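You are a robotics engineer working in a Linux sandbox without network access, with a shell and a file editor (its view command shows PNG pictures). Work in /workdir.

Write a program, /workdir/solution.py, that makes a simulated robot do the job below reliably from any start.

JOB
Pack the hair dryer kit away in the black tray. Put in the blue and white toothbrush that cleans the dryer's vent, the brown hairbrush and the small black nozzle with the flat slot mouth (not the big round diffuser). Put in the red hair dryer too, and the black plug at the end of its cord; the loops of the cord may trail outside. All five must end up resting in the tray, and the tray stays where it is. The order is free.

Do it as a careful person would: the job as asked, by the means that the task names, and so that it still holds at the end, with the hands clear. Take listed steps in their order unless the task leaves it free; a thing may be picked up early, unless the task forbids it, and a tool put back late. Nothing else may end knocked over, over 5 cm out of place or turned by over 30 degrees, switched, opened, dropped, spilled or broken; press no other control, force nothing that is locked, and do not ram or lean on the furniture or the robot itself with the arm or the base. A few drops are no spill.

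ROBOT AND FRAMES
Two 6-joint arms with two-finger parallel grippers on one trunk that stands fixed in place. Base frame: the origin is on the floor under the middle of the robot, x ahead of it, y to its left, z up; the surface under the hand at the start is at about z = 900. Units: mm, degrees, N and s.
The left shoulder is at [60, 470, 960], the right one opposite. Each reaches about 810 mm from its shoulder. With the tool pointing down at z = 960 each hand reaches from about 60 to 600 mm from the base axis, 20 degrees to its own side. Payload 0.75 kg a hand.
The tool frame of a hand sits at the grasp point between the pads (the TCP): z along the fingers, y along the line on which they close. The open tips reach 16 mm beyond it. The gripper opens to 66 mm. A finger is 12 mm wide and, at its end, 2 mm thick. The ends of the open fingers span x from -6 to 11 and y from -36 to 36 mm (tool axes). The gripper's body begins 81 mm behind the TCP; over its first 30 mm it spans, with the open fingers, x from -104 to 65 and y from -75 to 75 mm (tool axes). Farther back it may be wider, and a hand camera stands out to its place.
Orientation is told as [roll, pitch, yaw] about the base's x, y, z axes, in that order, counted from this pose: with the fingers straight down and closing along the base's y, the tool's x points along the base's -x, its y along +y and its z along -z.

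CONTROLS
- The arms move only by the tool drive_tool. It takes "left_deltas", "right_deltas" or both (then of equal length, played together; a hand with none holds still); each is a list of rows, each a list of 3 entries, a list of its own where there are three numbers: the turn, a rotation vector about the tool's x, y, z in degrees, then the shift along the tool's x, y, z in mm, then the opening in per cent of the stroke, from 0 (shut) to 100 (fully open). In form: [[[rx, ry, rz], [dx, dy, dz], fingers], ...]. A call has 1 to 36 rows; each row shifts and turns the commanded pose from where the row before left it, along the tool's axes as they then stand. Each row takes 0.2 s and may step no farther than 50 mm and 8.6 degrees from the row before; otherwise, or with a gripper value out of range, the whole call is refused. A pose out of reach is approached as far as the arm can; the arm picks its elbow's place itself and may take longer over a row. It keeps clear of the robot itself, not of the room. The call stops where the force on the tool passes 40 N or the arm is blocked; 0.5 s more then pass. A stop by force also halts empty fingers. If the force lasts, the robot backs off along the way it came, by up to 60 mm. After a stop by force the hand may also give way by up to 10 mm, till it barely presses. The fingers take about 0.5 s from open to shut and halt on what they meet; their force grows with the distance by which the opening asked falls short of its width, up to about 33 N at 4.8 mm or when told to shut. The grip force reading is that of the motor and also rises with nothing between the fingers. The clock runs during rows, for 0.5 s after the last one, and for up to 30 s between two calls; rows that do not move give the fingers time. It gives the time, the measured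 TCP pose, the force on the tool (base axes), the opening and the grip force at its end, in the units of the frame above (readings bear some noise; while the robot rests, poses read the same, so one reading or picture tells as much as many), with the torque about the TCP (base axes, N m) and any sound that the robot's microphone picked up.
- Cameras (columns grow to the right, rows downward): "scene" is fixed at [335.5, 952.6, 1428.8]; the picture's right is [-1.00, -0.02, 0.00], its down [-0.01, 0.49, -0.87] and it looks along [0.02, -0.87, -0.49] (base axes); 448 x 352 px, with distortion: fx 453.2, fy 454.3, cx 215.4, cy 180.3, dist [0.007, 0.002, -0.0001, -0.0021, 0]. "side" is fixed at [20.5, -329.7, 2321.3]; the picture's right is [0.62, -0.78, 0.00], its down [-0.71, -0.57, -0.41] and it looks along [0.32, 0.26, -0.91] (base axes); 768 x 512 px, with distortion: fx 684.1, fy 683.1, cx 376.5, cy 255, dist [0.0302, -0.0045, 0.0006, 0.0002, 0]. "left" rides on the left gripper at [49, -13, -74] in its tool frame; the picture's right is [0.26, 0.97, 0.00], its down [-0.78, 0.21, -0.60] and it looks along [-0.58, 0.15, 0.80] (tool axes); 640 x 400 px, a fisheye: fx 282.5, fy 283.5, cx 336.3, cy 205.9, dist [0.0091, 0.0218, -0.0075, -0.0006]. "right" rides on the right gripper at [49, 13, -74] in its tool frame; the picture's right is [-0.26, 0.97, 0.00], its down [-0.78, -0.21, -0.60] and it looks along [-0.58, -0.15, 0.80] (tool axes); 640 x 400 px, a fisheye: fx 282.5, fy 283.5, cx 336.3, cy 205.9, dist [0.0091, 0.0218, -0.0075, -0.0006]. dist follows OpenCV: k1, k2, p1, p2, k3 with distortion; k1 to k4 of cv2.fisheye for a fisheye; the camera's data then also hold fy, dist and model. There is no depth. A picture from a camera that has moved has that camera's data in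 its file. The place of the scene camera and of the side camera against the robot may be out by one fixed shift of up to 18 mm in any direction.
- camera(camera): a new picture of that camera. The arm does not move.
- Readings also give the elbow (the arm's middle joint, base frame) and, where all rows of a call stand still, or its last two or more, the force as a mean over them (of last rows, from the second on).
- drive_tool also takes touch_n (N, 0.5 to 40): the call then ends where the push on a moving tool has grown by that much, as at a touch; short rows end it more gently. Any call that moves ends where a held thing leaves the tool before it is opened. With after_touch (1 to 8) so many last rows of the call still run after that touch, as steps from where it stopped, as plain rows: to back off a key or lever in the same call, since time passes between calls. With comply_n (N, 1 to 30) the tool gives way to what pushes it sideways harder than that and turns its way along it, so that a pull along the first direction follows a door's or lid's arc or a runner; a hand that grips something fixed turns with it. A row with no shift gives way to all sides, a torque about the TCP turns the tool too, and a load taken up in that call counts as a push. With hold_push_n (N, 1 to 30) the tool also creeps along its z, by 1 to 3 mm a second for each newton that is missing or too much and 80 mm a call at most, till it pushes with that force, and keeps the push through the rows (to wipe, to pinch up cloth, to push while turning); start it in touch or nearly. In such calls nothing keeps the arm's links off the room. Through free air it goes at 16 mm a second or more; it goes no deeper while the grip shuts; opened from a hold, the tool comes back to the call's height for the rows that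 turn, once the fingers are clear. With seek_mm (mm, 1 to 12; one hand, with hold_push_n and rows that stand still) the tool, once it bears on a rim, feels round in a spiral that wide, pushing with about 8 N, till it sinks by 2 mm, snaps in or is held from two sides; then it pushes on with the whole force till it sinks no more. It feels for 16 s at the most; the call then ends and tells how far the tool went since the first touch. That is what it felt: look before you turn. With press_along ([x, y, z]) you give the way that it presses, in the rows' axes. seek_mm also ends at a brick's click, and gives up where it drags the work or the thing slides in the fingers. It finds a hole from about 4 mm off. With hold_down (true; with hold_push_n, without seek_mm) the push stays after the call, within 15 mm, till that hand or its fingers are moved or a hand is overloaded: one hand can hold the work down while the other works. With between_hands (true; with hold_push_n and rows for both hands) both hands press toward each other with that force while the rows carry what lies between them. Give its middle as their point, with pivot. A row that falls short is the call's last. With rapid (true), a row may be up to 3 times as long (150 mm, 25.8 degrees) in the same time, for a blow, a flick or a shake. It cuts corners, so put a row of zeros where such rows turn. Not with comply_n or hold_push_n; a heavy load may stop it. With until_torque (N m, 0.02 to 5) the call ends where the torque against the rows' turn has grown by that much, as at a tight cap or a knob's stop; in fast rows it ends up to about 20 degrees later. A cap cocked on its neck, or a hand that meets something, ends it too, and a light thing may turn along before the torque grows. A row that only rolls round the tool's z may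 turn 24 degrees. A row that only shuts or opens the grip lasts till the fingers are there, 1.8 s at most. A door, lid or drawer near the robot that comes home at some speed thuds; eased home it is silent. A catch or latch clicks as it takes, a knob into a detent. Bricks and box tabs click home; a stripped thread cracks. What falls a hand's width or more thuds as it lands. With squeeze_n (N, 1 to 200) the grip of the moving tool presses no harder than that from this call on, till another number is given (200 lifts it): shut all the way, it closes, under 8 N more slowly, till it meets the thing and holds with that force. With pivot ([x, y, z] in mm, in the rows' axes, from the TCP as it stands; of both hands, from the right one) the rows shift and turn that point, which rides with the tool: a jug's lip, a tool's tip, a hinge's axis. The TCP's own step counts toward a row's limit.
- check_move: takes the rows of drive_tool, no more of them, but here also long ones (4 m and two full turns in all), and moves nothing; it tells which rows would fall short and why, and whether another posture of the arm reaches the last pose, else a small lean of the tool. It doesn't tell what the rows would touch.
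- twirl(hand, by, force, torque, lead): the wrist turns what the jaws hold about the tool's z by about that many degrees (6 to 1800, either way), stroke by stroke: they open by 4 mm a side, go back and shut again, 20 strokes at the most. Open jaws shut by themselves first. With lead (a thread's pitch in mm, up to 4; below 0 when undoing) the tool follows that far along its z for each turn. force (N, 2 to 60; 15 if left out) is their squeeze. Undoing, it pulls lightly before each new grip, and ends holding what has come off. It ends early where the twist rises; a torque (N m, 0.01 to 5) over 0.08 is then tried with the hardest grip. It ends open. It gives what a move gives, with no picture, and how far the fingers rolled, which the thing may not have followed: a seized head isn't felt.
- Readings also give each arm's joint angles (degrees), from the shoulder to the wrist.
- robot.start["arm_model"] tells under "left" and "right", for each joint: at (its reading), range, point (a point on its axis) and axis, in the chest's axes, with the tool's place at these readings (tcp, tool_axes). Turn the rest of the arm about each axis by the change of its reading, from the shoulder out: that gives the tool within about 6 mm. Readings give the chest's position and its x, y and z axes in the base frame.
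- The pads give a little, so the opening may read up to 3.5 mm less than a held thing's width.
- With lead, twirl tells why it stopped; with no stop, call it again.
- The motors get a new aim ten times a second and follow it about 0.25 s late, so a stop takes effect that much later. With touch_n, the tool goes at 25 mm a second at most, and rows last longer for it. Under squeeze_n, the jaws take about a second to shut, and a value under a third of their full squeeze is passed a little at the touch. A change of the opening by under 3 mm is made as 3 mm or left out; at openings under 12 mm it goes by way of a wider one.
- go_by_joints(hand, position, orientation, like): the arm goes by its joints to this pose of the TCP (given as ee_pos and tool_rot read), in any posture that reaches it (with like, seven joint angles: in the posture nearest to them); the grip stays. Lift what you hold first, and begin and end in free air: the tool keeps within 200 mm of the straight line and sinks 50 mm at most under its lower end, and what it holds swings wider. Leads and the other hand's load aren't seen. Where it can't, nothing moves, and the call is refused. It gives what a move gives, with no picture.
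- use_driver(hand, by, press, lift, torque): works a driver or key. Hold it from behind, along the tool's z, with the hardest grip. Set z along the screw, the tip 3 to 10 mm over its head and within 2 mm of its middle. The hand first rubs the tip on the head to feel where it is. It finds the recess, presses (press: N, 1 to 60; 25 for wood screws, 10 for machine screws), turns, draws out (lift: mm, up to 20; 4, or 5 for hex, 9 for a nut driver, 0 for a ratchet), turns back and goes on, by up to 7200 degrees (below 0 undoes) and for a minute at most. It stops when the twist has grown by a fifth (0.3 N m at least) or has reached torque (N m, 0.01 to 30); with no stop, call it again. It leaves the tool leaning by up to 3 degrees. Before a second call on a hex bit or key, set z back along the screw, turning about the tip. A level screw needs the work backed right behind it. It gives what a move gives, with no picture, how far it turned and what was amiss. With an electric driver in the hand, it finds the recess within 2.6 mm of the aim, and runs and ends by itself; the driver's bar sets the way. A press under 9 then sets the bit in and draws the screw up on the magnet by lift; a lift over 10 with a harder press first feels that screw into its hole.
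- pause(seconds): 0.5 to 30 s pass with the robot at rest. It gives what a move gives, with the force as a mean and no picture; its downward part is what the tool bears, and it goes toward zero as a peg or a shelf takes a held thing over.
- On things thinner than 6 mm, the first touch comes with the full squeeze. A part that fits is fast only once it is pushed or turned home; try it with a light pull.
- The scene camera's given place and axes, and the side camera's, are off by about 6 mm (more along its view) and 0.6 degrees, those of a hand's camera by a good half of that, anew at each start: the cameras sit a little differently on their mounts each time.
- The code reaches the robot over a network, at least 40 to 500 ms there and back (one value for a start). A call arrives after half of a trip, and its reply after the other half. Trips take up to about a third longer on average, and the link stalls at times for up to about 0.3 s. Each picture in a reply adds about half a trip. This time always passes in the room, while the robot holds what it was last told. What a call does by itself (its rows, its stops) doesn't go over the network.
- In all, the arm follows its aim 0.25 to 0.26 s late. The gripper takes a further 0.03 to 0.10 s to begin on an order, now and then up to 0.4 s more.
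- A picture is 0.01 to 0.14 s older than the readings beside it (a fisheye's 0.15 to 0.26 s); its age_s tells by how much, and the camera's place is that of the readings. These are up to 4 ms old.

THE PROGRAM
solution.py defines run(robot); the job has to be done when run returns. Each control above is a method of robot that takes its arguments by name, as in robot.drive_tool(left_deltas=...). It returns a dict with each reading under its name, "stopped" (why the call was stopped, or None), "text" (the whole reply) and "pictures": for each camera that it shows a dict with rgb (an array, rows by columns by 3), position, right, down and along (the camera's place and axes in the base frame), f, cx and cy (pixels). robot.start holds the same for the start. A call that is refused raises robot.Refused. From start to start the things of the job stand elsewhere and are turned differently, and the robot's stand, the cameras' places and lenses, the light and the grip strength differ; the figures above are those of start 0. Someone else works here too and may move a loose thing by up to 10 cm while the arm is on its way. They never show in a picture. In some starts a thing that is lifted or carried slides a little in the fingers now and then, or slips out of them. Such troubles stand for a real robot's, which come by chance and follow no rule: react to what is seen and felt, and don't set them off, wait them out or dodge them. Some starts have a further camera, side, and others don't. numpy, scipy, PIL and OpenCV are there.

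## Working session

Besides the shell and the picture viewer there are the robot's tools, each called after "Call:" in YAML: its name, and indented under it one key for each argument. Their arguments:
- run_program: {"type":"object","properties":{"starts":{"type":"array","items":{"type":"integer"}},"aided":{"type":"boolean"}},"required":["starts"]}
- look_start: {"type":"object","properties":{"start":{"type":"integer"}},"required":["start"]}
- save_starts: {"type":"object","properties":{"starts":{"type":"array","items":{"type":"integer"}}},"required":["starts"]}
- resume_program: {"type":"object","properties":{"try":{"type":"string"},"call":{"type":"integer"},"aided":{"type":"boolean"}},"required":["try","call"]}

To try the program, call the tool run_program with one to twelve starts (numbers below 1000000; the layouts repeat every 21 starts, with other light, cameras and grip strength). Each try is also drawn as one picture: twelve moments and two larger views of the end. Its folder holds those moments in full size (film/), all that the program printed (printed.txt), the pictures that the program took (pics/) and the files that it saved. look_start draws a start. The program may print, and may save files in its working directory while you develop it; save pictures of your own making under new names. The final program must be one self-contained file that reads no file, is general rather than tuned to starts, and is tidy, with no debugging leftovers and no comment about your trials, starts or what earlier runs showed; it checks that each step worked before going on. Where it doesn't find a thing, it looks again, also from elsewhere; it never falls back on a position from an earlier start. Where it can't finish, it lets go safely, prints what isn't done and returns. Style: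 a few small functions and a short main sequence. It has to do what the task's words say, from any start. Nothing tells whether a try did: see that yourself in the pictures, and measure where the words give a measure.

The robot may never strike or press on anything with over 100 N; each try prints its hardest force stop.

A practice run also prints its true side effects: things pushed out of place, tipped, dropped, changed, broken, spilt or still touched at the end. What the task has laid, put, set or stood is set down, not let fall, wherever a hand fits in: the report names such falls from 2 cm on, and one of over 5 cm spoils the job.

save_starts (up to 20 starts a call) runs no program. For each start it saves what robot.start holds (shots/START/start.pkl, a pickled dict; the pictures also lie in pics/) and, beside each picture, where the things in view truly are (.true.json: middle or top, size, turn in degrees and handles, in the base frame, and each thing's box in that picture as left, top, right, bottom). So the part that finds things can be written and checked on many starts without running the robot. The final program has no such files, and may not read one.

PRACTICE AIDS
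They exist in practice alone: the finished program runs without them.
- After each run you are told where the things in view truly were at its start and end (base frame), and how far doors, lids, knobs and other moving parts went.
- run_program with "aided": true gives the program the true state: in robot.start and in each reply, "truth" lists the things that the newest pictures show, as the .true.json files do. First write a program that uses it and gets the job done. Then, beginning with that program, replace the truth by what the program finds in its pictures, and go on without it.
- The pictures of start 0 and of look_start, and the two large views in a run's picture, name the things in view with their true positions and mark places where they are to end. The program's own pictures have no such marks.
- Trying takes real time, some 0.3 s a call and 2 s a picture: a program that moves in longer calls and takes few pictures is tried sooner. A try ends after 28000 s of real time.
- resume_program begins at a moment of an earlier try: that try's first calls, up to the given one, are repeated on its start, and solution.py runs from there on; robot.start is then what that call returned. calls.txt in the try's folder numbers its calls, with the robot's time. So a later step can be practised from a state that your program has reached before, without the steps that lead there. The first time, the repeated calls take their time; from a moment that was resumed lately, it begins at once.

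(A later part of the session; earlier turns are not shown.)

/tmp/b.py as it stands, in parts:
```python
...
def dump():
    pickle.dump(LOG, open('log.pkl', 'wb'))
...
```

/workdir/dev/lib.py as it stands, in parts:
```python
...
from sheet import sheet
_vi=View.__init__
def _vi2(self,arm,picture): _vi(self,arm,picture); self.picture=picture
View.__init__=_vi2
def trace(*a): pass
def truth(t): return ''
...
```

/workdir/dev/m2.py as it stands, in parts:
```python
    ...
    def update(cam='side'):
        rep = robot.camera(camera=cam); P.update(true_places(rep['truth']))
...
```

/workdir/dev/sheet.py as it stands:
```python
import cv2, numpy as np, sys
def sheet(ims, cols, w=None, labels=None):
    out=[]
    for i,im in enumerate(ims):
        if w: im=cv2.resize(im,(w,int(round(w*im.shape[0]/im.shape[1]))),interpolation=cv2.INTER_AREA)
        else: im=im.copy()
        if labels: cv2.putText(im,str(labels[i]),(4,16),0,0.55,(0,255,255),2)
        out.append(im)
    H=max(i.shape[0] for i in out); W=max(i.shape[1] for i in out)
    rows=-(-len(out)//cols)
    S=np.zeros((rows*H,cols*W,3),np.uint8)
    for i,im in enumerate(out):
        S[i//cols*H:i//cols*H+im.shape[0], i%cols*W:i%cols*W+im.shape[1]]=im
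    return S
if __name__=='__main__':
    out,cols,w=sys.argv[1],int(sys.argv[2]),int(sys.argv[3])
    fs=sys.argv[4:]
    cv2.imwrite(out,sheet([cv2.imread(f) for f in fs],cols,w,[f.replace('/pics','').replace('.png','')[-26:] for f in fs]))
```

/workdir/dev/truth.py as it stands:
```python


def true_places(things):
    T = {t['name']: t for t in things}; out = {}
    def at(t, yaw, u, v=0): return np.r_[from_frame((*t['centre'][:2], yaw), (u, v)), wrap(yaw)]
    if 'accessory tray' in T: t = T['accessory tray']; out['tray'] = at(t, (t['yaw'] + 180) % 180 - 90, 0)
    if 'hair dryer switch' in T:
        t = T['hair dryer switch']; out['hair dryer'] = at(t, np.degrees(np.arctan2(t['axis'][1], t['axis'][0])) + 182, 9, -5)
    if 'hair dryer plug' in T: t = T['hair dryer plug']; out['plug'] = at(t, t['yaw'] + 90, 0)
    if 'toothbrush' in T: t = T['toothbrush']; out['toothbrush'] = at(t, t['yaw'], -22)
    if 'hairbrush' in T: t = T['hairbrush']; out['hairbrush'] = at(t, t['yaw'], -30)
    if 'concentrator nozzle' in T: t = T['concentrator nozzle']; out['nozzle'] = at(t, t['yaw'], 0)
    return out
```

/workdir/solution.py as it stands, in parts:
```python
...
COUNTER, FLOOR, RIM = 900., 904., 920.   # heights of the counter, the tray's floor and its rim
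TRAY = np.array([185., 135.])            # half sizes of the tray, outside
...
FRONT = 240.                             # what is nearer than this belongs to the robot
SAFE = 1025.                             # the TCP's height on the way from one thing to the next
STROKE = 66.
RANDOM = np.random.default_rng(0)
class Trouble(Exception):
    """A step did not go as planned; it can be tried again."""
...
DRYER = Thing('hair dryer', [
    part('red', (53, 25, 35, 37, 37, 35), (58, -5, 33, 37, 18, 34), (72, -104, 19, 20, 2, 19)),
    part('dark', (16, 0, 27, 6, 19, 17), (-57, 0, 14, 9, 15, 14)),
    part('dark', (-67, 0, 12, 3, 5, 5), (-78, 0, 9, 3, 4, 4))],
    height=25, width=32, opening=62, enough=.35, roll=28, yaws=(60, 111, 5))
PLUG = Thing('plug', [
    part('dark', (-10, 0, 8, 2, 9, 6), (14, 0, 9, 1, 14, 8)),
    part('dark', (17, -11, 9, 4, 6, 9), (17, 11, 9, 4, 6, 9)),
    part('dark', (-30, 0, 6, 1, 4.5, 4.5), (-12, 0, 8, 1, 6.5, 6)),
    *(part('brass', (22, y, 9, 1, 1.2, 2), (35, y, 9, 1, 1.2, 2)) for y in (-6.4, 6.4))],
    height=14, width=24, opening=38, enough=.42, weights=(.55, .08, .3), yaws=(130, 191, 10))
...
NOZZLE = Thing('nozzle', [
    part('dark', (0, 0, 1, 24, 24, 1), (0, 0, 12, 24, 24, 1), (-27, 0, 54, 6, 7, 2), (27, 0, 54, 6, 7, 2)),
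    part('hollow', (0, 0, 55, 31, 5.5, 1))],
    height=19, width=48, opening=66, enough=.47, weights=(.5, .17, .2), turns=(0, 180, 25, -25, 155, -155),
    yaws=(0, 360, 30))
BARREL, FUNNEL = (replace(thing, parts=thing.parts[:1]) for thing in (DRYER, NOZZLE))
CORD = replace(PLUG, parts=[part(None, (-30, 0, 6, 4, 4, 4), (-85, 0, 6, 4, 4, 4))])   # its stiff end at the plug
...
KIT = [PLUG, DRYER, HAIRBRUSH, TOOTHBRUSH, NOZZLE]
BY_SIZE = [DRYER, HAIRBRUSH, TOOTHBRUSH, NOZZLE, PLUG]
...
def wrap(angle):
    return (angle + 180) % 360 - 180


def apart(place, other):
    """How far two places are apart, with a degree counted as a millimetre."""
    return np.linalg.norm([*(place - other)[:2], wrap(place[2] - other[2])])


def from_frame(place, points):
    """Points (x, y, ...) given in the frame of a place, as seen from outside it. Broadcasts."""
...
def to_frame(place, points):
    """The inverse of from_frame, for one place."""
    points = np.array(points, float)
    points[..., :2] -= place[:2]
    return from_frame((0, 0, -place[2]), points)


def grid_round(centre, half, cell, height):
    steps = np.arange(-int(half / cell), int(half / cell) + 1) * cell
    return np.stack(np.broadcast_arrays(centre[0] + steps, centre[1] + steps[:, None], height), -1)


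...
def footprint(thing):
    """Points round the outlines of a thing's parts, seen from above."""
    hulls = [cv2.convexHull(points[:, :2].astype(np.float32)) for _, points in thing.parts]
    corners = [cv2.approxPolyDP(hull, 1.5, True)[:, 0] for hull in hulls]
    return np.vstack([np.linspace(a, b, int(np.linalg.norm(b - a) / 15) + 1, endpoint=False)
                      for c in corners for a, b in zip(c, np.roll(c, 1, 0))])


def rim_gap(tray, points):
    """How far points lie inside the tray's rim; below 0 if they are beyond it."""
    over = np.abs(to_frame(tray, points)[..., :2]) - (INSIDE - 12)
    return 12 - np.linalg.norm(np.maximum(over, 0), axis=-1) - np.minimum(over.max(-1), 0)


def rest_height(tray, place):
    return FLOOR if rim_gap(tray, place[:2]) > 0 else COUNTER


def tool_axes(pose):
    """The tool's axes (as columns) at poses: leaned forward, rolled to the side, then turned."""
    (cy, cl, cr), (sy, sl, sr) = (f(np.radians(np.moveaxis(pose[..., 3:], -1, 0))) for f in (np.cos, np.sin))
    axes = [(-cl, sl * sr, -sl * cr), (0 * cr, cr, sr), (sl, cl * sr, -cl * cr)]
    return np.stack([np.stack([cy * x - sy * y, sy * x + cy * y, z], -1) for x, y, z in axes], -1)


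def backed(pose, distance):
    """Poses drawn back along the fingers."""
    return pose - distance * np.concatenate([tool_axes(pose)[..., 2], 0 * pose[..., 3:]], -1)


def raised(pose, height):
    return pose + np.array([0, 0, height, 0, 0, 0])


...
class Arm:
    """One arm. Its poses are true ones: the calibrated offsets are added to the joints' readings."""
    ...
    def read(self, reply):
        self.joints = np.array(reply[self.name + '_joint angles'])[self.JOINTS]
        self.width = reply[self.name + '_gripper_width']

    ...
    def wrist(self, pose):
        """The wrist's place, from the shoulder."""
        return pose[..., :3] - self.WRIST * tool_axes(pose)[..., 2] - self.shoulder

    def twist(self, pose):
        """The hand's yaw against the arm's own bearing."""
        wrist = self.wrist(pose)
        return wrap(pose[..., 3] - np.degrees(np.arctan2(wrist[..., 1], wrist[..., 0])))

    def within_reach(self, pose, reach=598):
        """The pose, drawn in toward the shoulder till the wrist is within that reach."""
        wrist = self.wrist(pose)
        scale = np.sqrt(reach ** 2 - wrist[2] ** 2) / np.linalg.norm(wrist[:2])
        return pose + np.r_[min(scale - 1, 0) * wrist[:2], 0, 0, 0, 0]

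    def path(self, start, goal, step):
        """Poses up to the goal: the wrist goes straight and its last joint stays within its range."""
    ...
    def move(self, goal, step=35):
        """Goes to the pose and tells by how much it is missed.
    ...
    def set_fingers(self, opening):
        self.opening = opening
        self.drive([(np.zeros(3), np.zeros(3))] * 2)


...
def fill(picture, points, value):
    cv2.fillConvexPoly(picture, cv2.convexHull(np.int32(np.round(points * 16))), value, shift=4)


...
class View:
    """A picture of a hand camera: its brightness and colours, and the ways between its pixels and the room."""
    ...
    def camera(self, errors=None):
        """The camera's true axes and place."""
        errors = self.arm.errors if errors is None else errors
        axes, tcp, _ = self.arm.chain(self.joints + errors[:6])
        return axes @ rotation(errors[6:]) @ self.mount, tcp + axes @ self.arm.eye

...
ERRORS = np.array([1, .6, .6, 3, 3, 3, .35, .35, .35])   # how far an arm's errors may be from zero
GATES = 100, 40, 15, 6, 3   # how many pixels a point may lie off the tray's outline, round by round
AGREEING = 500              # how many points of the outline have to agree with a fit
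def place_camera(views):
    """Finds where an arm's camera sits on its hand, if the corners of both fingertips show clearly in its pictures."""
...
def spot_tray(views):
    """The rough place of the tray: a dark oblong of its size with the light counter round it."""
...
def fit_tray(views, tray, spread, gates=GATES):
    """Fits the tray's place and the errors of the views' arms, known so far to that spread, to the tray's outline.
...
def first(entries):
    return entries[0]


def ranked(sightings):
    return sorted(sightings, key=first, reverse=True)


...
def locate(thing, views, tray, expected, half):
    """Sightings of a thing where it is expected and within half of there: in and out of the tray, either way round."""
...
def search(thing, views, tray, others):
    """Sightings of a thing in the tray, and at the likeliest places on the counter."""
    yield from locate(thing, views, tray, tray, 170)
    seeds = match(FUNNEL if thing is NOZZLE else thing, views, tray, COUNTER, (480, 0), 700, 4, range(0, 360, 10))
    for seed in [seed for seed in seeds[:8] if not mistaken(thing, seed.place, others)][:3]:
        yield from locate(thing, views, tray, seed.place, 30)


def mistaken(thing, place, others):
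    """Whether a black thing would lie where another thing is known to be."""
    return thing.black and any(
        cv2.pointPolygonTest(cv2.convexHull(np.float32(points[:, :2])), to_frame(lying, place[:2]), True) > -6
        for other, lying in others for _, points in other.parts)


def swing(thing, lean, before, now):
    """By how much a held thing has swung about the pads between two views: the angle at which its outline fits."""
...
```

```bash
cd /workdir; cat > src/d_plan.py <<'EOF'


# ---------------------------------------------------------------- what is in the way

BLOCKED, UNREACHABLE = 100, 1000   # the costs of a pose at which the hand would hit something, or which it can't take


@cache
def profile(thing):
    """A map of how high a thing stands, round its origin."""
    grid, heights = grid_round((0, 0), 160, 2, 1), 0
    for _, points in thing.parts:
        faces = ConvexHull(points).equations
        levels = -grid @ faces[:, [0, 1, 3]].T / np.where(np.abs(faces[:, 2]) > 1e-6, faces[:, 2], 1e-6)
        top, bottom = levels[..., faces[:, 2] >= -1e-6].min(-1), levels[..., faces[:, 2] < -1e-6].max(-1)
        heights = np.maximum(heights, top * (top >= bottom))
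    return np.float32(heights)


class Relief:
    """A map of how high the counter, the tray and the things on them stand."""
    CORNER, CELL, CELLS = np.array([100., -800.]), 2., np.array([400, 850])

    def __init__(self, tray, lying):
        grid = np.stack(np.meshgrid(*map(np.arange, self.CELLS)), -1) * self.CELL + self.CORNER
        gap, self.widened = rim_gap(tray, grid), {}
        self.heights = np.select([gap > 0, gap > -11], [FLOOR, RIM], COUNTER).astype(np.float32)
        for thing, place in lying:
            layer = cv2.remap(profile(thing), np.float32(to_frame(place, grid) / 2 + 80), None, cv2.INTER_NEAREST)
            self.heights = np.maximum(self.heights, (layer + rest_height(tray, place)) * (layer > 0), dtype=np.float32)

    def sample(self, layer, points):
        cells = np.clip(np.round((points[..., :2] - self.CORNER) / self.CELL), 0, self.CELLS - 1).astype(int)
        return layer[cells[..., 1], cells[..., 0]]

    def height(self, points, margin):
        """The greatest height within the margin round each point."""
        if margin not in self.widened:
            disc = cv2.getStructuringElement(cv2.MORPH_ELLIPSE, (margin + 1, margin + 1))
            self.widened[margin] = cv2.dilate(self.heights, disc)
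        return self.sample(self.widened[margin], points)

    def room(self, points, surface=FLOOR):
        """How far a surface is free round each point."""
        return self.sample(self.CELL * cv2.distanceTransform(np.uint8(self.heights == surface), cv2.DIST_L2, 5), points)


def hand_points(poses, opening):
    """The corners of the fingers, the gripper's body and its camera, and the way of the fingertips as they shut."""
    finger = ((-6, 11), 3, 16), ((-9, 12), 9, 2), ((-12, 14), 16, -15), ((-16, 16), 26, -40)
    body = [(-25, 75, -81), (25, 75, -81), (65, 25, -72), (-60, 30, -81), (-104, 30, -81)]
    half = [(x, opening / 2 + y, z) for xs, y, z in finger for x in xs] + body
    half += [(0, opening * share, 16) for share in (.2, .3, .4)]
    corners = np.array(half + [(x, -y, z) for x, y, z in half])
    return poses[..., None, :3] + corners @ np.swapaxes(tool_axes(poses), -1, -2)


def reach_cost(arm, poses):
    """What speaks against poses for which the arm has to stretch, with the room to lift from them."""
    stretch = np.linalg.norm(arm.wrist(raised(poses, 35)), axis=-1)
    return (np.maximum(stretch - 562, 0) / 7) ** 2 + UNREACHABLE * (stretch > 595)


def hand_cost(arm, poses, opening, relief, surface):
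    """What speaks against having the hand at these poses: the arm's limits, or things in its way."""
    cost, points = reach_cost(arm, poses) + UNREACHABLE * (np.abs(arm.twist(poses)) > 160), hand_points(poses, opening)
    for margin, weight in (0, BLOCKED), (4, 8), (8, 3), (14, 1):
        height = relief.height(points, margin)
        cost = cost + weight * ((height > surface) & (height + margin > points[..., 2])).any(-1)
    return cost


# ---------------------------------------------------------------- planning

Plan = namedtuple('Plan', 'cost thing arm grasp goal carrying')
Push = namedtuple('Push', 'cost thing arm grasp aside')


def hand_at(place, grasps, surface):
    """The hand's poses for grasps of a thing at a place. Broadcasts."""
    slide, height, turn, lean, roll = np.moveaxis(grasps, -1, 0)
    x, y = np.moveaxis(from_frame(place, np.stack([slide, 0 * slide], -1)), -1, 0)
    return np.stack(np.broadcast_arrays(x, y, surface + height, place[..., 2] + turn, lean, roll), -1)


def held_at(poses, grasp):
    """The places of a thing that is held with the grasp by a hand at the poses."""
    places = poses[..., [0, 1, 3]] - [0, 0, grasp[2]]
    return from_frame(places, (-grasp[0], 0, 0)) + places * [0, 0, 1]


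def grasps_of(thing):
    """The ways to hold a thing with the fingertips above what it lies on, and a cost for each."""
    leans, rolls = range(-25, 41, 5), range(-thing.roll, thing.roll + 1, 4)
    grasps = np.array(list(product(thing.slides, [0], thing.turns, leans, rolls)), float)
    slide, _, turn, lean, roll = grasps.T
    lowest = hand_points(hand_at(np.zeros(3), grasps, 0), thing.opening)[..., 2].min(-1)
    grasps[:, 1] = np.maximum(thing.height - 16 * (1 - np.cos(np.radians(lean))), min(thing.height - 16, 2) - lowest)
    tilted = (lean / np.where(lean > 0, 14, 10)) ** 2 + 8 * (roll / thing.roll) ** 2
    return grasps, np.abs(slide) / 12 + np.abs(wrap(2 * turn)) / 25 + tilted


def free_grasps(scene, thing):
    """For each arm that has any: the best grasps that it reaches with nothing in the hand's way, and their costs.

    After two failed tries the costs are shaken, so that other grasps get their turn."""
    place, (grasps, cost), ways = scene.where[thing], grasps_of(thing), {}
    relief = Relief(scene.tray, scene.others(thing) + [(BARREL, place)] * (thing is DRYER))
    noise = RANDOM.uniform(0, 8 * max(scene.tries[thing] - 1, 0), len(cost))
    surface = rest_height(scene.tray, place)
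    for arm in scene.arms:
        total = cost + hand_cost(arm, hand_at(place, grasps, surface), thing.opening, relief, surface)
        if good := [i for i in np.argsort(total + noise) if total[i] < BLOCKED][:200]:
            ways[arm] = grasps[good], (total + noise)[good]
    return ways


def crowding(room):
    return (np.maximum(24 - room, 0) / 5) ** 2


def wish(scene, thing, slots):
    """What speaks against places in the tray's frame: the cord is to lead out over the right rim, uncrossed."""
    x, y, yaw = slots.T
    if thing is DRYER:
        plug = to_frame(scene.tray, scene.where[PLUG])[0] if PLUG in scene.where else -TRAY[0]
        return ((yaw - 85) / 12) ** 2 + np.abs(y + 30) / 20 + (np.maximum(min(plug, -90) + 100 - x, 0) / 10) ** 2
    if thing is PLUG:
        return ((yaw - 165) / 20) ** 2 + ((y + 70) / 10) ** 2 + ((x + 115) / 10) ** 2
    return 20 * ((x > -30) & (y < 0))   # behind the dryer, where only a high lift would bring it


class Choices:
    """The grasps with which a thing can be taken from where it lies, and the places in the tray for it."""

    def __init__(self, scene, thing, overhang=False):
        self.thing, self.relief, self.grasps = thing, Relief(scene.tray, scene.others(thing)), free_grasps(scene, thing)
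        slots = np.array(list(product(range(-150, 151, 10), range(-100, 101, 10), range(*thing.yaws))), float)
        places, outline = from_frame(scene.tray, slots) + [0, 0, scene.tray[2]], footprint(thing)
        outline = outline[outline[:, 0] > -12] if overhang else outline
        room = self.relief.room(from_frame(places[:, None], outline)).min(-1)
        fingers = np.array([[0, 1], [0, -1]]) * (thing.width / 2 + 12)
        self.places = places[room > 3]
        self.outlines = from_frame(self.places[:, None], np.r_[outline, fingers])
        if not self.grasps or not len(self.places):
            raise Trouble(f'there is no way to bring the {thing.name} into the tray')
        self.place_cost = (crowding(room) + wish(scene, thing, slots))[room > 3]
        self.cost = self.place_cost + np.min([cost + reach_cost(arm, hand_at(self.places, grasp, FLOOR))
                                              for arm, ways in self.grasps.items() for grasp, cost in zip(*ways)], 0)


def arrange(choices, tray):
    """Books a place for each thing by moving them in turn; gives the first thing's cost for crowding the rest."""
    corner = tray[:2] - 220
    cells = [np.int32((choice.outlines - corner) / 2) for choice in choices]

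    def crowded(k, booked):
        empty = np.ones((220, 220), np.uint8)
        for other in booked.keys() - {k}:
            for _, points in choices[other].thing.parts:
                fill(empty, (from_frame(choices[other].places[booked[other]], points[:, :2]) - corner) / 2, 0)
        room = cv2.distanceTransform(empty, cv2.DIST_L2, 3) - cv2.distanceTransform(1 - empty, cv2.DIST_L2, 3)
        return crowding(2 * np.minimum(room, 99)[cells[k][..., 1], cells[k][..., 0]].min(-1))

    def attempt():
        booked = {}
        for noise in 8, 2, 0, 0:
            for k in RANDOM.permutation(len(choices)):
                booked[k] = np.argmin(choices[k].cost + crowded(k, booked) + noise * RANDOM.gumbel(size=len(cells[k])))
        return sum(choices[k].cost[i] + crowded(k, booked)[i] / 2 for k, i in booked.items()), booked

    return crowded(0, min((attempt() for _ in range(15 * len(choices) - 14)), key=first)[1])


def route(plan, start, relief):
    """A low way to carry a thing, straight or by a point to the side: its cost, and its corners."""
    def way(*corners):
        poses = np.vstack([arm.path(a, b, 15) for a, b in pairwise(corners)])
        under = relief.height(from_frame(held_at(poses, grasp)[:, None], footprint(plan.thing)), 6).max()
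        points = hand_points(poses, plan.thing.width)
        height = max(under + grasp[1], (relief.height(points, 6) - points[..., 2] + poses[:, 2:3]).max()) + 16
        cost = np.clip(height - COUNTER - grasp[1] - 40, 0, 25) + 3 * (len(poses) / len(straight) - 1)
        return cost, [raised(corner, height - corner[2]) for corner in corners]

    arm, grasp, goal = plan.arm, plan.grasp, hand_at(plan.goal, plan.grasp, FLOOR)
    straight = arm.path(start, goal, 15)
    ways, marks = [way(start, goal)], straight[np.linspace(0, len(straight) - 1, 5).astype(int)]
    for spot, turn, aside in product(marks[1:4], marks[::2], range(-120, 121, 40)) if ways[0][0] > 2 else ():
        via = np.r_[spot[0] + aside, spot[1:3], turn[3:]]
        if via[0] > FRONT + 60 and reach_cost(arm, via) < 6 and abs(arm.twist(via)) < 160:
            ways.append(way(start, via, goal))
    return min(ways, key=first)


def plan_move(scene, thing, later, overhang=False):
    """The best arm, grasp and place in the tray for a thing, carried low and leaving room for the later ones.

    If no arm can take the dryer all the way, it is first laid over the rim, where the other arm reaches it."""
    own, rest, plans = Choices(scene, thing, overhang), [], []
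    for other in later:
        with suppress(Trouble):
            rest.append(Choices(scene, other))
    extra = arrange([own] + rest, scene.tray)
    for (arm, (grasps, cost)), k in product(own.grasps.items(), np.argsort(own.cost + extra)[:400]):
        goal = own.places[k]
        total = cost + hand_cost(arm, hand_at(goal, grasps, FLOOR), thing.width + 14, own.relief, FLOOR)
        plans.append(Plan(total.min() + own.place_cost[k] + extra[k], thing, arm, grasps[total.argmin()], goal, 0))
    best = plans[0]._replace(cost=np.inf)
    for plan in sorted(plans, key=first)[:40]:
        if plan.cost < best.cost:
            carrying = route(plan, scene.grasp_pose(plan), own.relief)[0]
            best = min(best, plan._replace(cost=plan.cost + carrying, carrying=carrying), key=first)
    if thing is DRYER and best.cost > 30 and not overhang and rim_gap(scene.tray, scene.where[DRYER][:2]) < -50:
        return plan_move(scene, thing, [], overhang=True)
    if best.cost > UNREACHABLE:
        raise Trouble(f'there is no way to bring the {thing.name} into the tray')
    return best


def plan_push(scene, thing):
    """For a thing with no room for a finger at one side: where to set the shut fingertips there to push it clear."""
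    def room(side):
        return relief.room(from_frame(place, footprint(thing) + (0, 20 * side)), surface).clip(0, 30).sum()

    place, relief = scene.where[thing], Relief(scene.tray, scene.others(thing))
    surface, pushes = rest_height(scene.tray, place), []
    asides = min(-1, 1, key=room) * np.arange(2, 46, 2)
    ways = np.array(list(product(thing.slides, asides, (0, 180), (0, 15, 30), range(-24, 25, 12))))
    slide, aside = ways[:, :2].T
    under = cv2.blur(profile(thing), (3, 5))[80 + aside // 2, 80 + slide // 2]
    grasps = np.c_[slide, under + 3, ways[:, 2:]]
    poses = backed(hand_at(from_frame(place, np.c_[0 * aside, aside, 0 * aside + place[2]]), grasps, surface), 16)
    cost = 4 * under + np.abs(ways * (.03, .2, 0, .1, .1)).sum(1) + RANDOM.uniform(0, 2 * scene.tries[thing], len(ways))
    for arm in scene.arms:
        total = cost + hand_cost(arm, poses, 0, relief, surface)
        pushes.append(Push(total.min(), thing, arm, grasps[total.argmin()], aside[total.argmin()]))
    return min(pushes, key=first)


def next_move(scene):
    """The plan to push a hemmed-in thing clear, else to pack the first thing that can be carried low, or lowest."""
    todo, plans = [thing for thing in scene.unpacked() if thing in scene.where and scene.tries[thing] < 7], []
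    for thing in todo:
        if not free_grasps(scene, thing) and (plan := plan_push(scene, thing)).cost < BLOCKED:
            return plan
    for thing in todo:
        with suppress(Trouble):
            plans.append(plan_move(scene, thing, [other for other in todo if other is not thing]))
            if plans[-1].carrying < 8:
                break
    return min(plans, key=lambda plan: plan.carrying, default=None)
EOF
cat > src/e_handle.py <<'EOF'


# ---------------------------------------------------------------- handling

def above(arm, pose):
    """The pose drawn back to the safe height."""
    return arm.within_reach(backed(pose, max(SAFE - pose[2], 0) / -tool_axes(pose)[2, 2]), 585)


def travel(arm, goal):
    """Takes the empty hand up, over to the goal and down to it."""
    if arm.pose[2] < SAFE - 15:
        arm.move(above(arm, arm.pose), step=20)
    arm.opening = STROKE
    arm.move(above(arm, goal))
    if goal[2] < SAFE:
        arm.move(goal, step=20)


def park(arm):
    pose = np.r_[arm.shoulder[:2] + [230, 60 * arm.side], 1100, 0, 0, 0]
    if np.linalg.norm(arm.pose[:3] - pose[:3]) > 30:
        travel(arm, pose)


def look(arm):
    arm.read(arm.robot.pause(seconds=.5))
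    return View(arm, arm.robot.camera(camera=arm.name)['pictures'][arm.name])


def tour(arm, poses, middle=(0, 0)):
    """Views from poses, which are given for the left arm and counted from the middle."""
    views = []
    for pose in np.array(poses) * [1, arm.side, 1, arm.side, 1, arm.side] + [*middle[:2], 0, 0, 0, 0]:
        with suppress(Trouble):
            travel(arm, arm.within_reach(pose, 575))
            views.append(look(arm))
    return views or [look(arm)]


def holds(arm, thing):
    return arm.opening == 0 and .45 < arm.width / thing.width < 1.3


def take(arm, thing, pose):
    """Comes down round a thing in steps that correct each other, and shuts the fingers on it."""
    arm.opening = thing.opening
    for distance, allowed in (32, 25), (18, 12), (7, 12), (0, 10), (0, 10), (0, 7.5):
        if arm.pose[2] < pose[2] + 1.5:
            break
        if arm.move(backed(pose, distance), step=8) > allowed:
            raise Trouble(f'the fingers met something over the {thing.name}')
    arm.set_fingers(0)
    if not holds(arm, thing):
        raise Trouble(f'the {thing.name} is not in the fingers')


def carry(arm, thing, pose, step):
    arm.move(arm.within_reach(pose), step)
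    if not holds(arm, thing):
        raise Trouble(f'the {thing.name} has slipped')


def bring(plan, relief):
    """Lifts the held thing just clear of what is in its way, carries it over and sets it down.

    A long thing is watched on the way: if one end sinks, the hand goes higher by as much."""
    arm, thing, start = plan.arm, plan.thing, plan.arm.pose
    corners, taken = route(plan, start, relief)[1], look(arm) if thing.swings else None
    length, extra = np.abs(footprint(thing)[:, 0] - plan.grasp[0]).max(), 0
    carry(arm, thing, raised(start, 15), step=8)
    for pose in [corners[0]] + [pose for a, b in pairwise(corners) for pose in arm.path(a, b, 45 if taken else 110)]:
        carry(arm, thing, raised(pose, extra), step=20)
        sunk = length * np.sin(np.radians(swing(thing, plan.grasp[3], taken, look(arm)))) if taken else 0
        if (needed := min(abs(sunk), pose[2] - start[2]) - 8) > extra + 4:
            extra = needed
            carry(arm, thing, raised(pose, extra), step=20)
    for height in 21, 11, 5, 1:
        carry(arm, thing, hand_at(plan.goal, plan.grasp, FLOOR + height), step=8)


def let_go(plan, relief):
    """Opens the fingers a little and draws back. A thing that is still in the air is lowered first."""
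    arm, thing = plan.arm, plan.thing
    under = relief.height(from_frame(held_at(arm.pose, plan.grasp), footprint(thing)), 0).max()
    if holds(arm, thing) and (height := arm.pose[2] - plan.grasp[1] - under) > 8:
        with suppress(Trouble):
            arm.move(raised(arm.pose, -height), step=6)
    arm.set_fingers(min(max(arm.width, thing.width) + 14, STROKE))
    arm.move(arm.within_reach(backed(arm.pose, 35)), step=10)


def push(arm, pose, shift):
    """Sets the shut fingertips down at the pose, sweeps them along and lifts them."""
    arm.opening = 0
    try:
        for height, allowed in (45, 25), (30, 12), (18, 8), (10, 8), (4, 12), (0, 12):
            if arm.move(raised(pose, height), step=8) > allowed:
                raise Trouble('the fingertips met something')
        arm.move(raised(pose + np.r_[shift, 0, 0, 0, 0], max(arm.pose[2] - pose[2], 0)), step=4)
    finally:
        arm.move(arm.within_reach(raised(arm.pose, 40)), step=10)
EOF
cat > src/f_job.py <<'EOF'


# ---------------------------------------------------------------- the job

# The left hand's poses for looking over the counter, and, counted from the tray's middle, for looking at the tray.
SWEEP = [(250, 380, 1170, 0, 5, 0), (300, 380, 1170, 0, 28, 0), (450, 370, 1120, 0, 32, 0),
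         (400, 260, 1120, 90, 0, 0), (330, 150, 1120, -10, 15, 0)]
ROUND_TRAY = [(-170, 20, 1110, -10, 20, 0), (-70, 50, 1090, -75, 12, 0), (-80, 80, 1080, -130, 0, 10),
              (-40, 130, 1090, -30, 25, 0), (-70, 40, 1090, 50, 0, -10)]


class Scene:
    """The arms, and what is known of the tray and the things."""

    def __init__(self, robot):
        self.arms = [Arm(robot, 'left'), Arm(robot, 'right')]
        self.tray = None
        self.where, self.last = {}, {}             # where the things are, and where they were before that
        self.handled, self.packed = set(), set()   # the things touched so far, and those seen in the tray
        self.unchecked = None                      # the move whose result is still to be looked at
        self.tries, self.surveys = Counter(), 0

    def use(self, arm):
        for other in self.arms:
            if other is not arm:
                park(other)
        return arm

    def others(self, thing):
        cord = [(CORD, self.where[PLUG])] if PLUG in self.where and thing not in (PLUG, DRYER) else []
        return cord + [(other, place) for other, place in self.where.items() if other is not thing]

    def grasp_pose(self, plan):
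        return hand_at(self.where[plan.thing], plan.grasp, rest_height(self.tray, self.where[plan.thing]))

    def unpacked(self):
        """The things not seen within the rim. One that has been seen there is allowed a greater error of sight."""
        self.packed = {thing for thing, place in self.where.items() if rim_gap(
            self.tray, from_frame(place, footprint(thing))).min() > (-22 if thing in self.packed else -13)}
        return [thing for thing in KIT if thing not in self.packed]

    def note(self, thing, sightings):
        """Takes the best sighting for the thing's place, if in doubt the nearest; with no good one, it is lost."""
        before = self.last[thing] = self.where.pop(thing, self.last.get(thing, np.zeros(3)))
        good = []
        for score, place in sightings:
            if thing is NOZZLE:   # it is the same when turned round
                place[2] = before[2] + wrap(2 * (place[2] - before[2])) / 2
            score += .12 * max(1 - apart(place, before) / 100, 0)
            score -= .2 * (thing not in self.handled and rim_gap(self.tray, place[:2]) > 0)
            if score > thing.enough and not mistaken(thing, place, self.others(thing)):
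                good.append((score, place))
        if good:
            self.where[thing] = max(good, key=first)[1]

    def follow(self, thing, views):
        self.note(thing, locate(thing, views, self.tray, self.where[thing], 100))

    def follow_tray(self, views):
        """Fits the tray anew; if it has gone from its place, everything has to be found again."""
        guesses = (self.tray, GATES[3:]), (self.tray, GATES), (spot_tray(views), GATES)
        agreeing, tray = max((fit_tray(views, guess, ERRORS / 1e3, gates) for guess, gates in guesses), key=first)
        if agreeing < AGREEING:
            self.last, self.where, self.unchecked = self.last | self.where, {}, None
            raise Trouble('the tray is not where it was')
        self.tray = tray


def peek(scene, place, turn=0):
    """A view from close over a place, by the nearer hand."""
    arm = scene.use(min(scene.arms, key=lambda arm: np.linalg.norm(place[:2] - arm.shoulder[:2])))
    x, y = place[:2] - arm.shoulder[:2]
    travel(arm, above(arm, np.r_[place[:2], RIM - 10, np.degrees(np.arctan2(y, x)) + turn, 10, 0]))
    return look(arm)


def find(scene, thing, views):
    """Searches the views for a thing; failing that, looks closely where it last was and where it most likely is."""
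    sightings = ranked(search(thing, views, scene.tray, scene.others(thing)))
    scene.note(thing, sightings)
    likely = [place for _, place in sightings if not mistaken(thing, place, scene.others(thing))]
    for place in scene.last[thing], *likely[:1]:
        if thing not in scene.where and place.any():
            scene.note(thing, locate(thing, [peek(scene, place, RANDOM.uniform(-45, 45))], scene.tray, place, 100))


def survey(scene):
    """Looks over the counter with both hands, calibrates them on the tray and finds the things that are missing."""
    scene.surveys += 1
    views = []
    for arm in scene.arms:
        sweep = tour(scene.use(arm), SWEEP)
        place_camera(sweep)
        views += sweep
    tray = spot_tray(views)
    for arm in scene.arms[::-1]:
        views += tour(scene.use(arm), ROUND_TRAY, tray)
    agreeing, tray = fit_tray(views, tray, ERRORS if scene.tray is None else ERRORS / 5)
    if agreeing < AGREEING:
        raise Trouble('the tray is not found')
    scene.tray = tray
    for thing in BY_SIZE:
        if thing not in scene.where:
            find(scene, thing, views)


def inspect(scene):
    """Looks at the tray from all round, at what lies in or by it, and at what was just handled."""
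    arm, handled = scene.use(scene.unchecked.arm), scene.unchecked.thing
    travel(arm, above(arm, arm.pose))
    views = [look(arm)] + tour(arm, ROUND_TRAY[:4], scene.tray)
    scene.follow_tray(views)
    for thing in BY_SIZE:
        if thing in scene.where and (thing is handled or rim_gap(scene.tray, scene.where[thing][:2]) > -50):
            scene.follow(thing, [peek(scene, scene.where[thing])] if thing.black else views)
    scene.unchecked = None


def aim(scene, plan):
    """Looks at a thing from above and from close by; gives the pose for the grasp if it still lies as planned."""
    def confirm():
        scene.follow(thing, [look(arm)])
        if thing not in scene.where or apart(scene.where[thing], planned) > 22:
            raise Trouble(f'the {thing.name} is not where it was')

    thing, arm, planned = plan.thing, scene.use(plan.arm), scene.where[plan.thing]
    scene.tries[thing] += 1
    travel(arm, above(arm, scene.grasp_pose(plan)))
    confirm()
    arm.move(arm.within_reach(backed(scene.grasp_pose(plan), 65), 595), step=20)
    confirm()
    scene.handled.add(thing)
    scene.unchecked = plan
    return scene.grasp_pose(plan)


def pack(scene, plan):
    """Brings a thing into the tray. Whatever happens, the hand lets go low and draws back."""
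    pose, relief = aim(scene, plan), Relief(scene.tray, scene.others(plan.thing))
    try:
        take(plan.arm, plan.thing, pose)
        plan.grasp[1] += plan.arm.pose[2] - pose[2]   # the height at which it is really held
        bring(plan, relief)
    finally:
        scene.where[plan.thing] = held_at(plan.arm.pose, plan.grasp)
        let_go(plan, relief)


def push_clear(scene, plan):
    """Pushes a thing away from what it lies against."""
    pose = backed(aim(scene, plan), 16)
    across = from_frame((0, 0, scene.where[plan.thing][2]), (0, 1))
    pose[:2] += across * plan.aside
    push(plan.arm, pose, -across * (plan.aside + 20 * np.sign(plan.aside)))


def run(robot):
    scene = Scene(robot)
    for _ in range(70):
        try:
            if scene.unchecked:
                inspect(scene)
            elif len(scene.where) < len(KIT) and scene.surveys < 6:
                survey(scene)
            elif plan := next_move(scene):
                (pack if isinstance(plan, Plan) else push_clear)(scene, plan)
            else:
                break
        except (Trouble, robot.Refused) as trouble:
            print(f'Trying again: {trouble}.')
    for arm in scene.arms:
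        with suppress(Trouble, robot.Refused):
            park(arm)
    missing = ', '.join(thing.name for thing in scene.unpacked())
    print(f'Not done: not seen in the tray: {missing}.' if missing else 'Done: all five things lie in the tray.')
EOF
cat > dev/spy.py <<'EOF'


import pickle as _pickle, builtins as _b
_STATE, _LOG, _TRUE = [], [], {}
np.set_printoptions(suppress=True, linewidth=200)
_F = open('trace.txt', 'w')
def trace(*a):
    _b.print(*[np.round(x, 1) if isinstance(x, (np.ndarray, float, np.floating)) else x for x in a], file=_F, flush=True)
def print(text):
    _b.print(text); trace('TROUBLE' if text.startswith('Trying') else 'END', text.split(': ', 1)[1])
def truth(thing):
    return 'TRUE ' + str(np.round(_TRUE.get(thing.name if thing else 'tray', 0)))
def _wrap(owner, name):
    def deco(f):
        old = owner[name] if isinstance(owner, dict) else getattr(owner, name)
        new = lambda *a, **k: f(old, *a, **k)
        owner.__setitem__(name, new) if isinstance(owner, dict) else setattr(owner, name, new)
    return deco
_G = globals()
@_wrap(_G, 'look')
def _(old, arm):
    v = old(arm); _STATE.append((arm.name, arm.errors, arm.eye))
    if len(_STATE) > 20: trace('   look', len(_STATE) - 1, 'call', len(_LOG) - 1, arm.name, arm.pose)
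    return v
@_wrap(Scene, 'note')
def _(old, self, thing, sightings):
    sightings = list(sightings); old(self, thing, sightings)
    trace('   note', thing.name, np.round(self.where.get(thing, 0)), truth(thing), '|', *[f'{s.score:.2f} {np.round(s.place)}' for s in ranked(sightings)[:3]])
_FITS = []
@_wrap(_G, 'fit_tray')
def _(old, views, *a):
    r = old(views, *a); _FITS.append(r)
    if len(views) > 10: trace('survey', r[1], r[0], truth(None), *[x for arm in {v.arm: 0 for v in views} for x in (arm.errors, arm.eye)])
    return r
@_wrap(Scene, 'follow_tray')
def _(old, self, views):
    try: old(self, views)
    finally: n, t = max(_FITS[-3:], key=first); trace('   tray', t, n, truth(None))
@_wrap(_G, 'aim')
def _(old, scene, plan):
    trace('PLAN', plan.thing.name, plan.arm.name, plan.cost, 'grasp', plan.grasp, *(('goal', plan.goal, to_frame(scene.tray, plan.goal)) if isinstance(plan, Plan) else ('aside', plan.aside)))
    return old(scene, plan)
@_wrap(_G, 'take')
def _(old, arm, thing, pose):
    try: old(arm, thing, pose)
    finally: trace('   take', arm.pose - pose); trace('   width', arm.width)
@_wrap(_G, 'bring')
def _(old, plan, relief):
    c = route(plan, plan.arm.pose, relief)[1]; trace('   height', c[0][2] - plan.arm.pose[2], len(c)); old(plan, relief)
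@_wrap(_G, 'carry')
def _(old, arm, thing, pose, step):
    try: old(arm, thing, pose, step)
    finally: trace('   bring', pose[:3], arm.pose - pose, arm.width)
@_wrap(_G, 'swing')
def _(old, thing, lean, before, now):
    angle = old(thing, lean, before, now); t = [t for t in _LOG[-1][-1].get('truth', []) if t['name'] == thing.name]
    trace('   swing', thing.name, angle, 'lean', lean, 'view', len(_STATE) - 1, *(('true', t[0]['tilt'], 'z', t[0]['centre'][2], 'tcp', now.arm.pose[2]) if t else ()))
    return angle
class _Spy:
    def __init__(s, robot):
        s._r = robot; s.start = robot.start; s.Refused = robot.Refused; _LOG.append(('start', {}, robot.start))
    def __getattr__(s, name):
        def call(**kw):
            rep = getattr(s._r, name)(**kw); _LOG.append((name, kw, rep))
            if rep.get('pictures') and 'truth' in rep: _TRUE.update(true_places(rep['truth']))
            return rep
        return call
_run = run
def run(robot):
    try: _run(_Spy(robot))
    except Exception:
        import traceback; trace(traceback.format_exc()); raise
    finally: _pickle.dump(_LOG, open('log.pkl', 'wb')); _pickle.dump(_STATE, open('state.pkl', 'wb'))
EOF
cat > dev/final.sh <<'EOF'
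cd /workdir; cat src/[a-f]_*.py > solution.py; python -c "import ast;ast.parse(open('solution.py').read())"; wc -l solution.py; md5sum solution.py
EOF
python - <<'EOF'
s=open('/workdir/dev/lib.py').read()
s=s.replace("def trace(*a): pass","_vi=View.__init__\ndef _vi2(self,arm,picture): _vi(self,arm,picture); self.picture=picture\nView.__init__=_vi2\ndef trace(*a): pass")
open('/workdir/dev/lib.py','w').write(s)
EOF
bash dev/final.sh; awk 'length>120{print FILENAME":"FNR": "$0}' src/*.py; python -m pyflakes solution.py; df -h /workdir | tail -1; du -sh runs
```

```text
1107 solution.py
aa03754c758264f6914e0e08055d6d26  solution.py
/dev/vda        252G  9.8G   72G  13% /
7.9G	runs
python3.13: No module named pyflakes
```

```bash
cd /workdir; ls; ls src dev; wc -l solution.py; md5sum solution.py; cat dev/final.sh dev/build.sh
```

```text
dev
pics
runs
shots
solution.py
src
start0
v
dev:
base.py
build.sh
c1.py
c2.py
c3.py
cal.pkl
d1.py
d2.py
d3.py
d4.py
e1.py
e2.py
e3.py
e4.py
e5.py
e6.py
f1.py
fin.py
final.sh
fit1.pkl
fit1.py
fit2.pkl
fit2.py
fit3.py
g1.py
g2.py
g3.py
geo.py
k1.py
k2.py
k3.py
k4.py
k5.py
k6.py
kin.py
lib.py
ls_starts.py
m1.py
m2.py
max_left_0.npy
max_left_2.npy
max_left_5.npy
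max_left_6.npy
max_right_0.npy
max_right_2.npy
max_right_5.npy
max_right_6.npy
mem.py
mv.py
old_final.py
p1.py
p2.py
p3.py
p4.py
pr.py
r1.py
r2.py
r3.py
r4.py
r5.py
r6.py
r7.py
r8.py
resume.sh
s1.py
s2.py
sheet.py
sidebird.py
solution_016.py
spy.py
src_v4
src_v5
src_v6
src_v7
src_v8
st.py
t1.py
t2.py
t3.py
t4.py
t5.py
t6.py
tk.py
tr.sh
truth.py
w1.py
w2.py
w3.py
w4.py
w5.py
w6.py
w7.py

src:
a_shapes.py
b_arm.py
c_vision.py
c_xfind.py
d_plan.py
e_handle.py
f_job.py
1107 solution.py
aa03754c758264f6914e0e08055d6d26  solution.py
cd /workdir; cat src/[a-f]_*.py > solution.py; python -c "import ast;ast.parse(open('solution.py').read())"; wc -l solution.py; md5sum solution.py
cd /workdir; cat src/[a-f]_*.py dev/truth.py dev/spy.py > solution.py; python -m pyflakes solution.py 2>/dev/null; python -c "import ast;ast.parse(open('solution.py').read())"; wc -l solution.py
```

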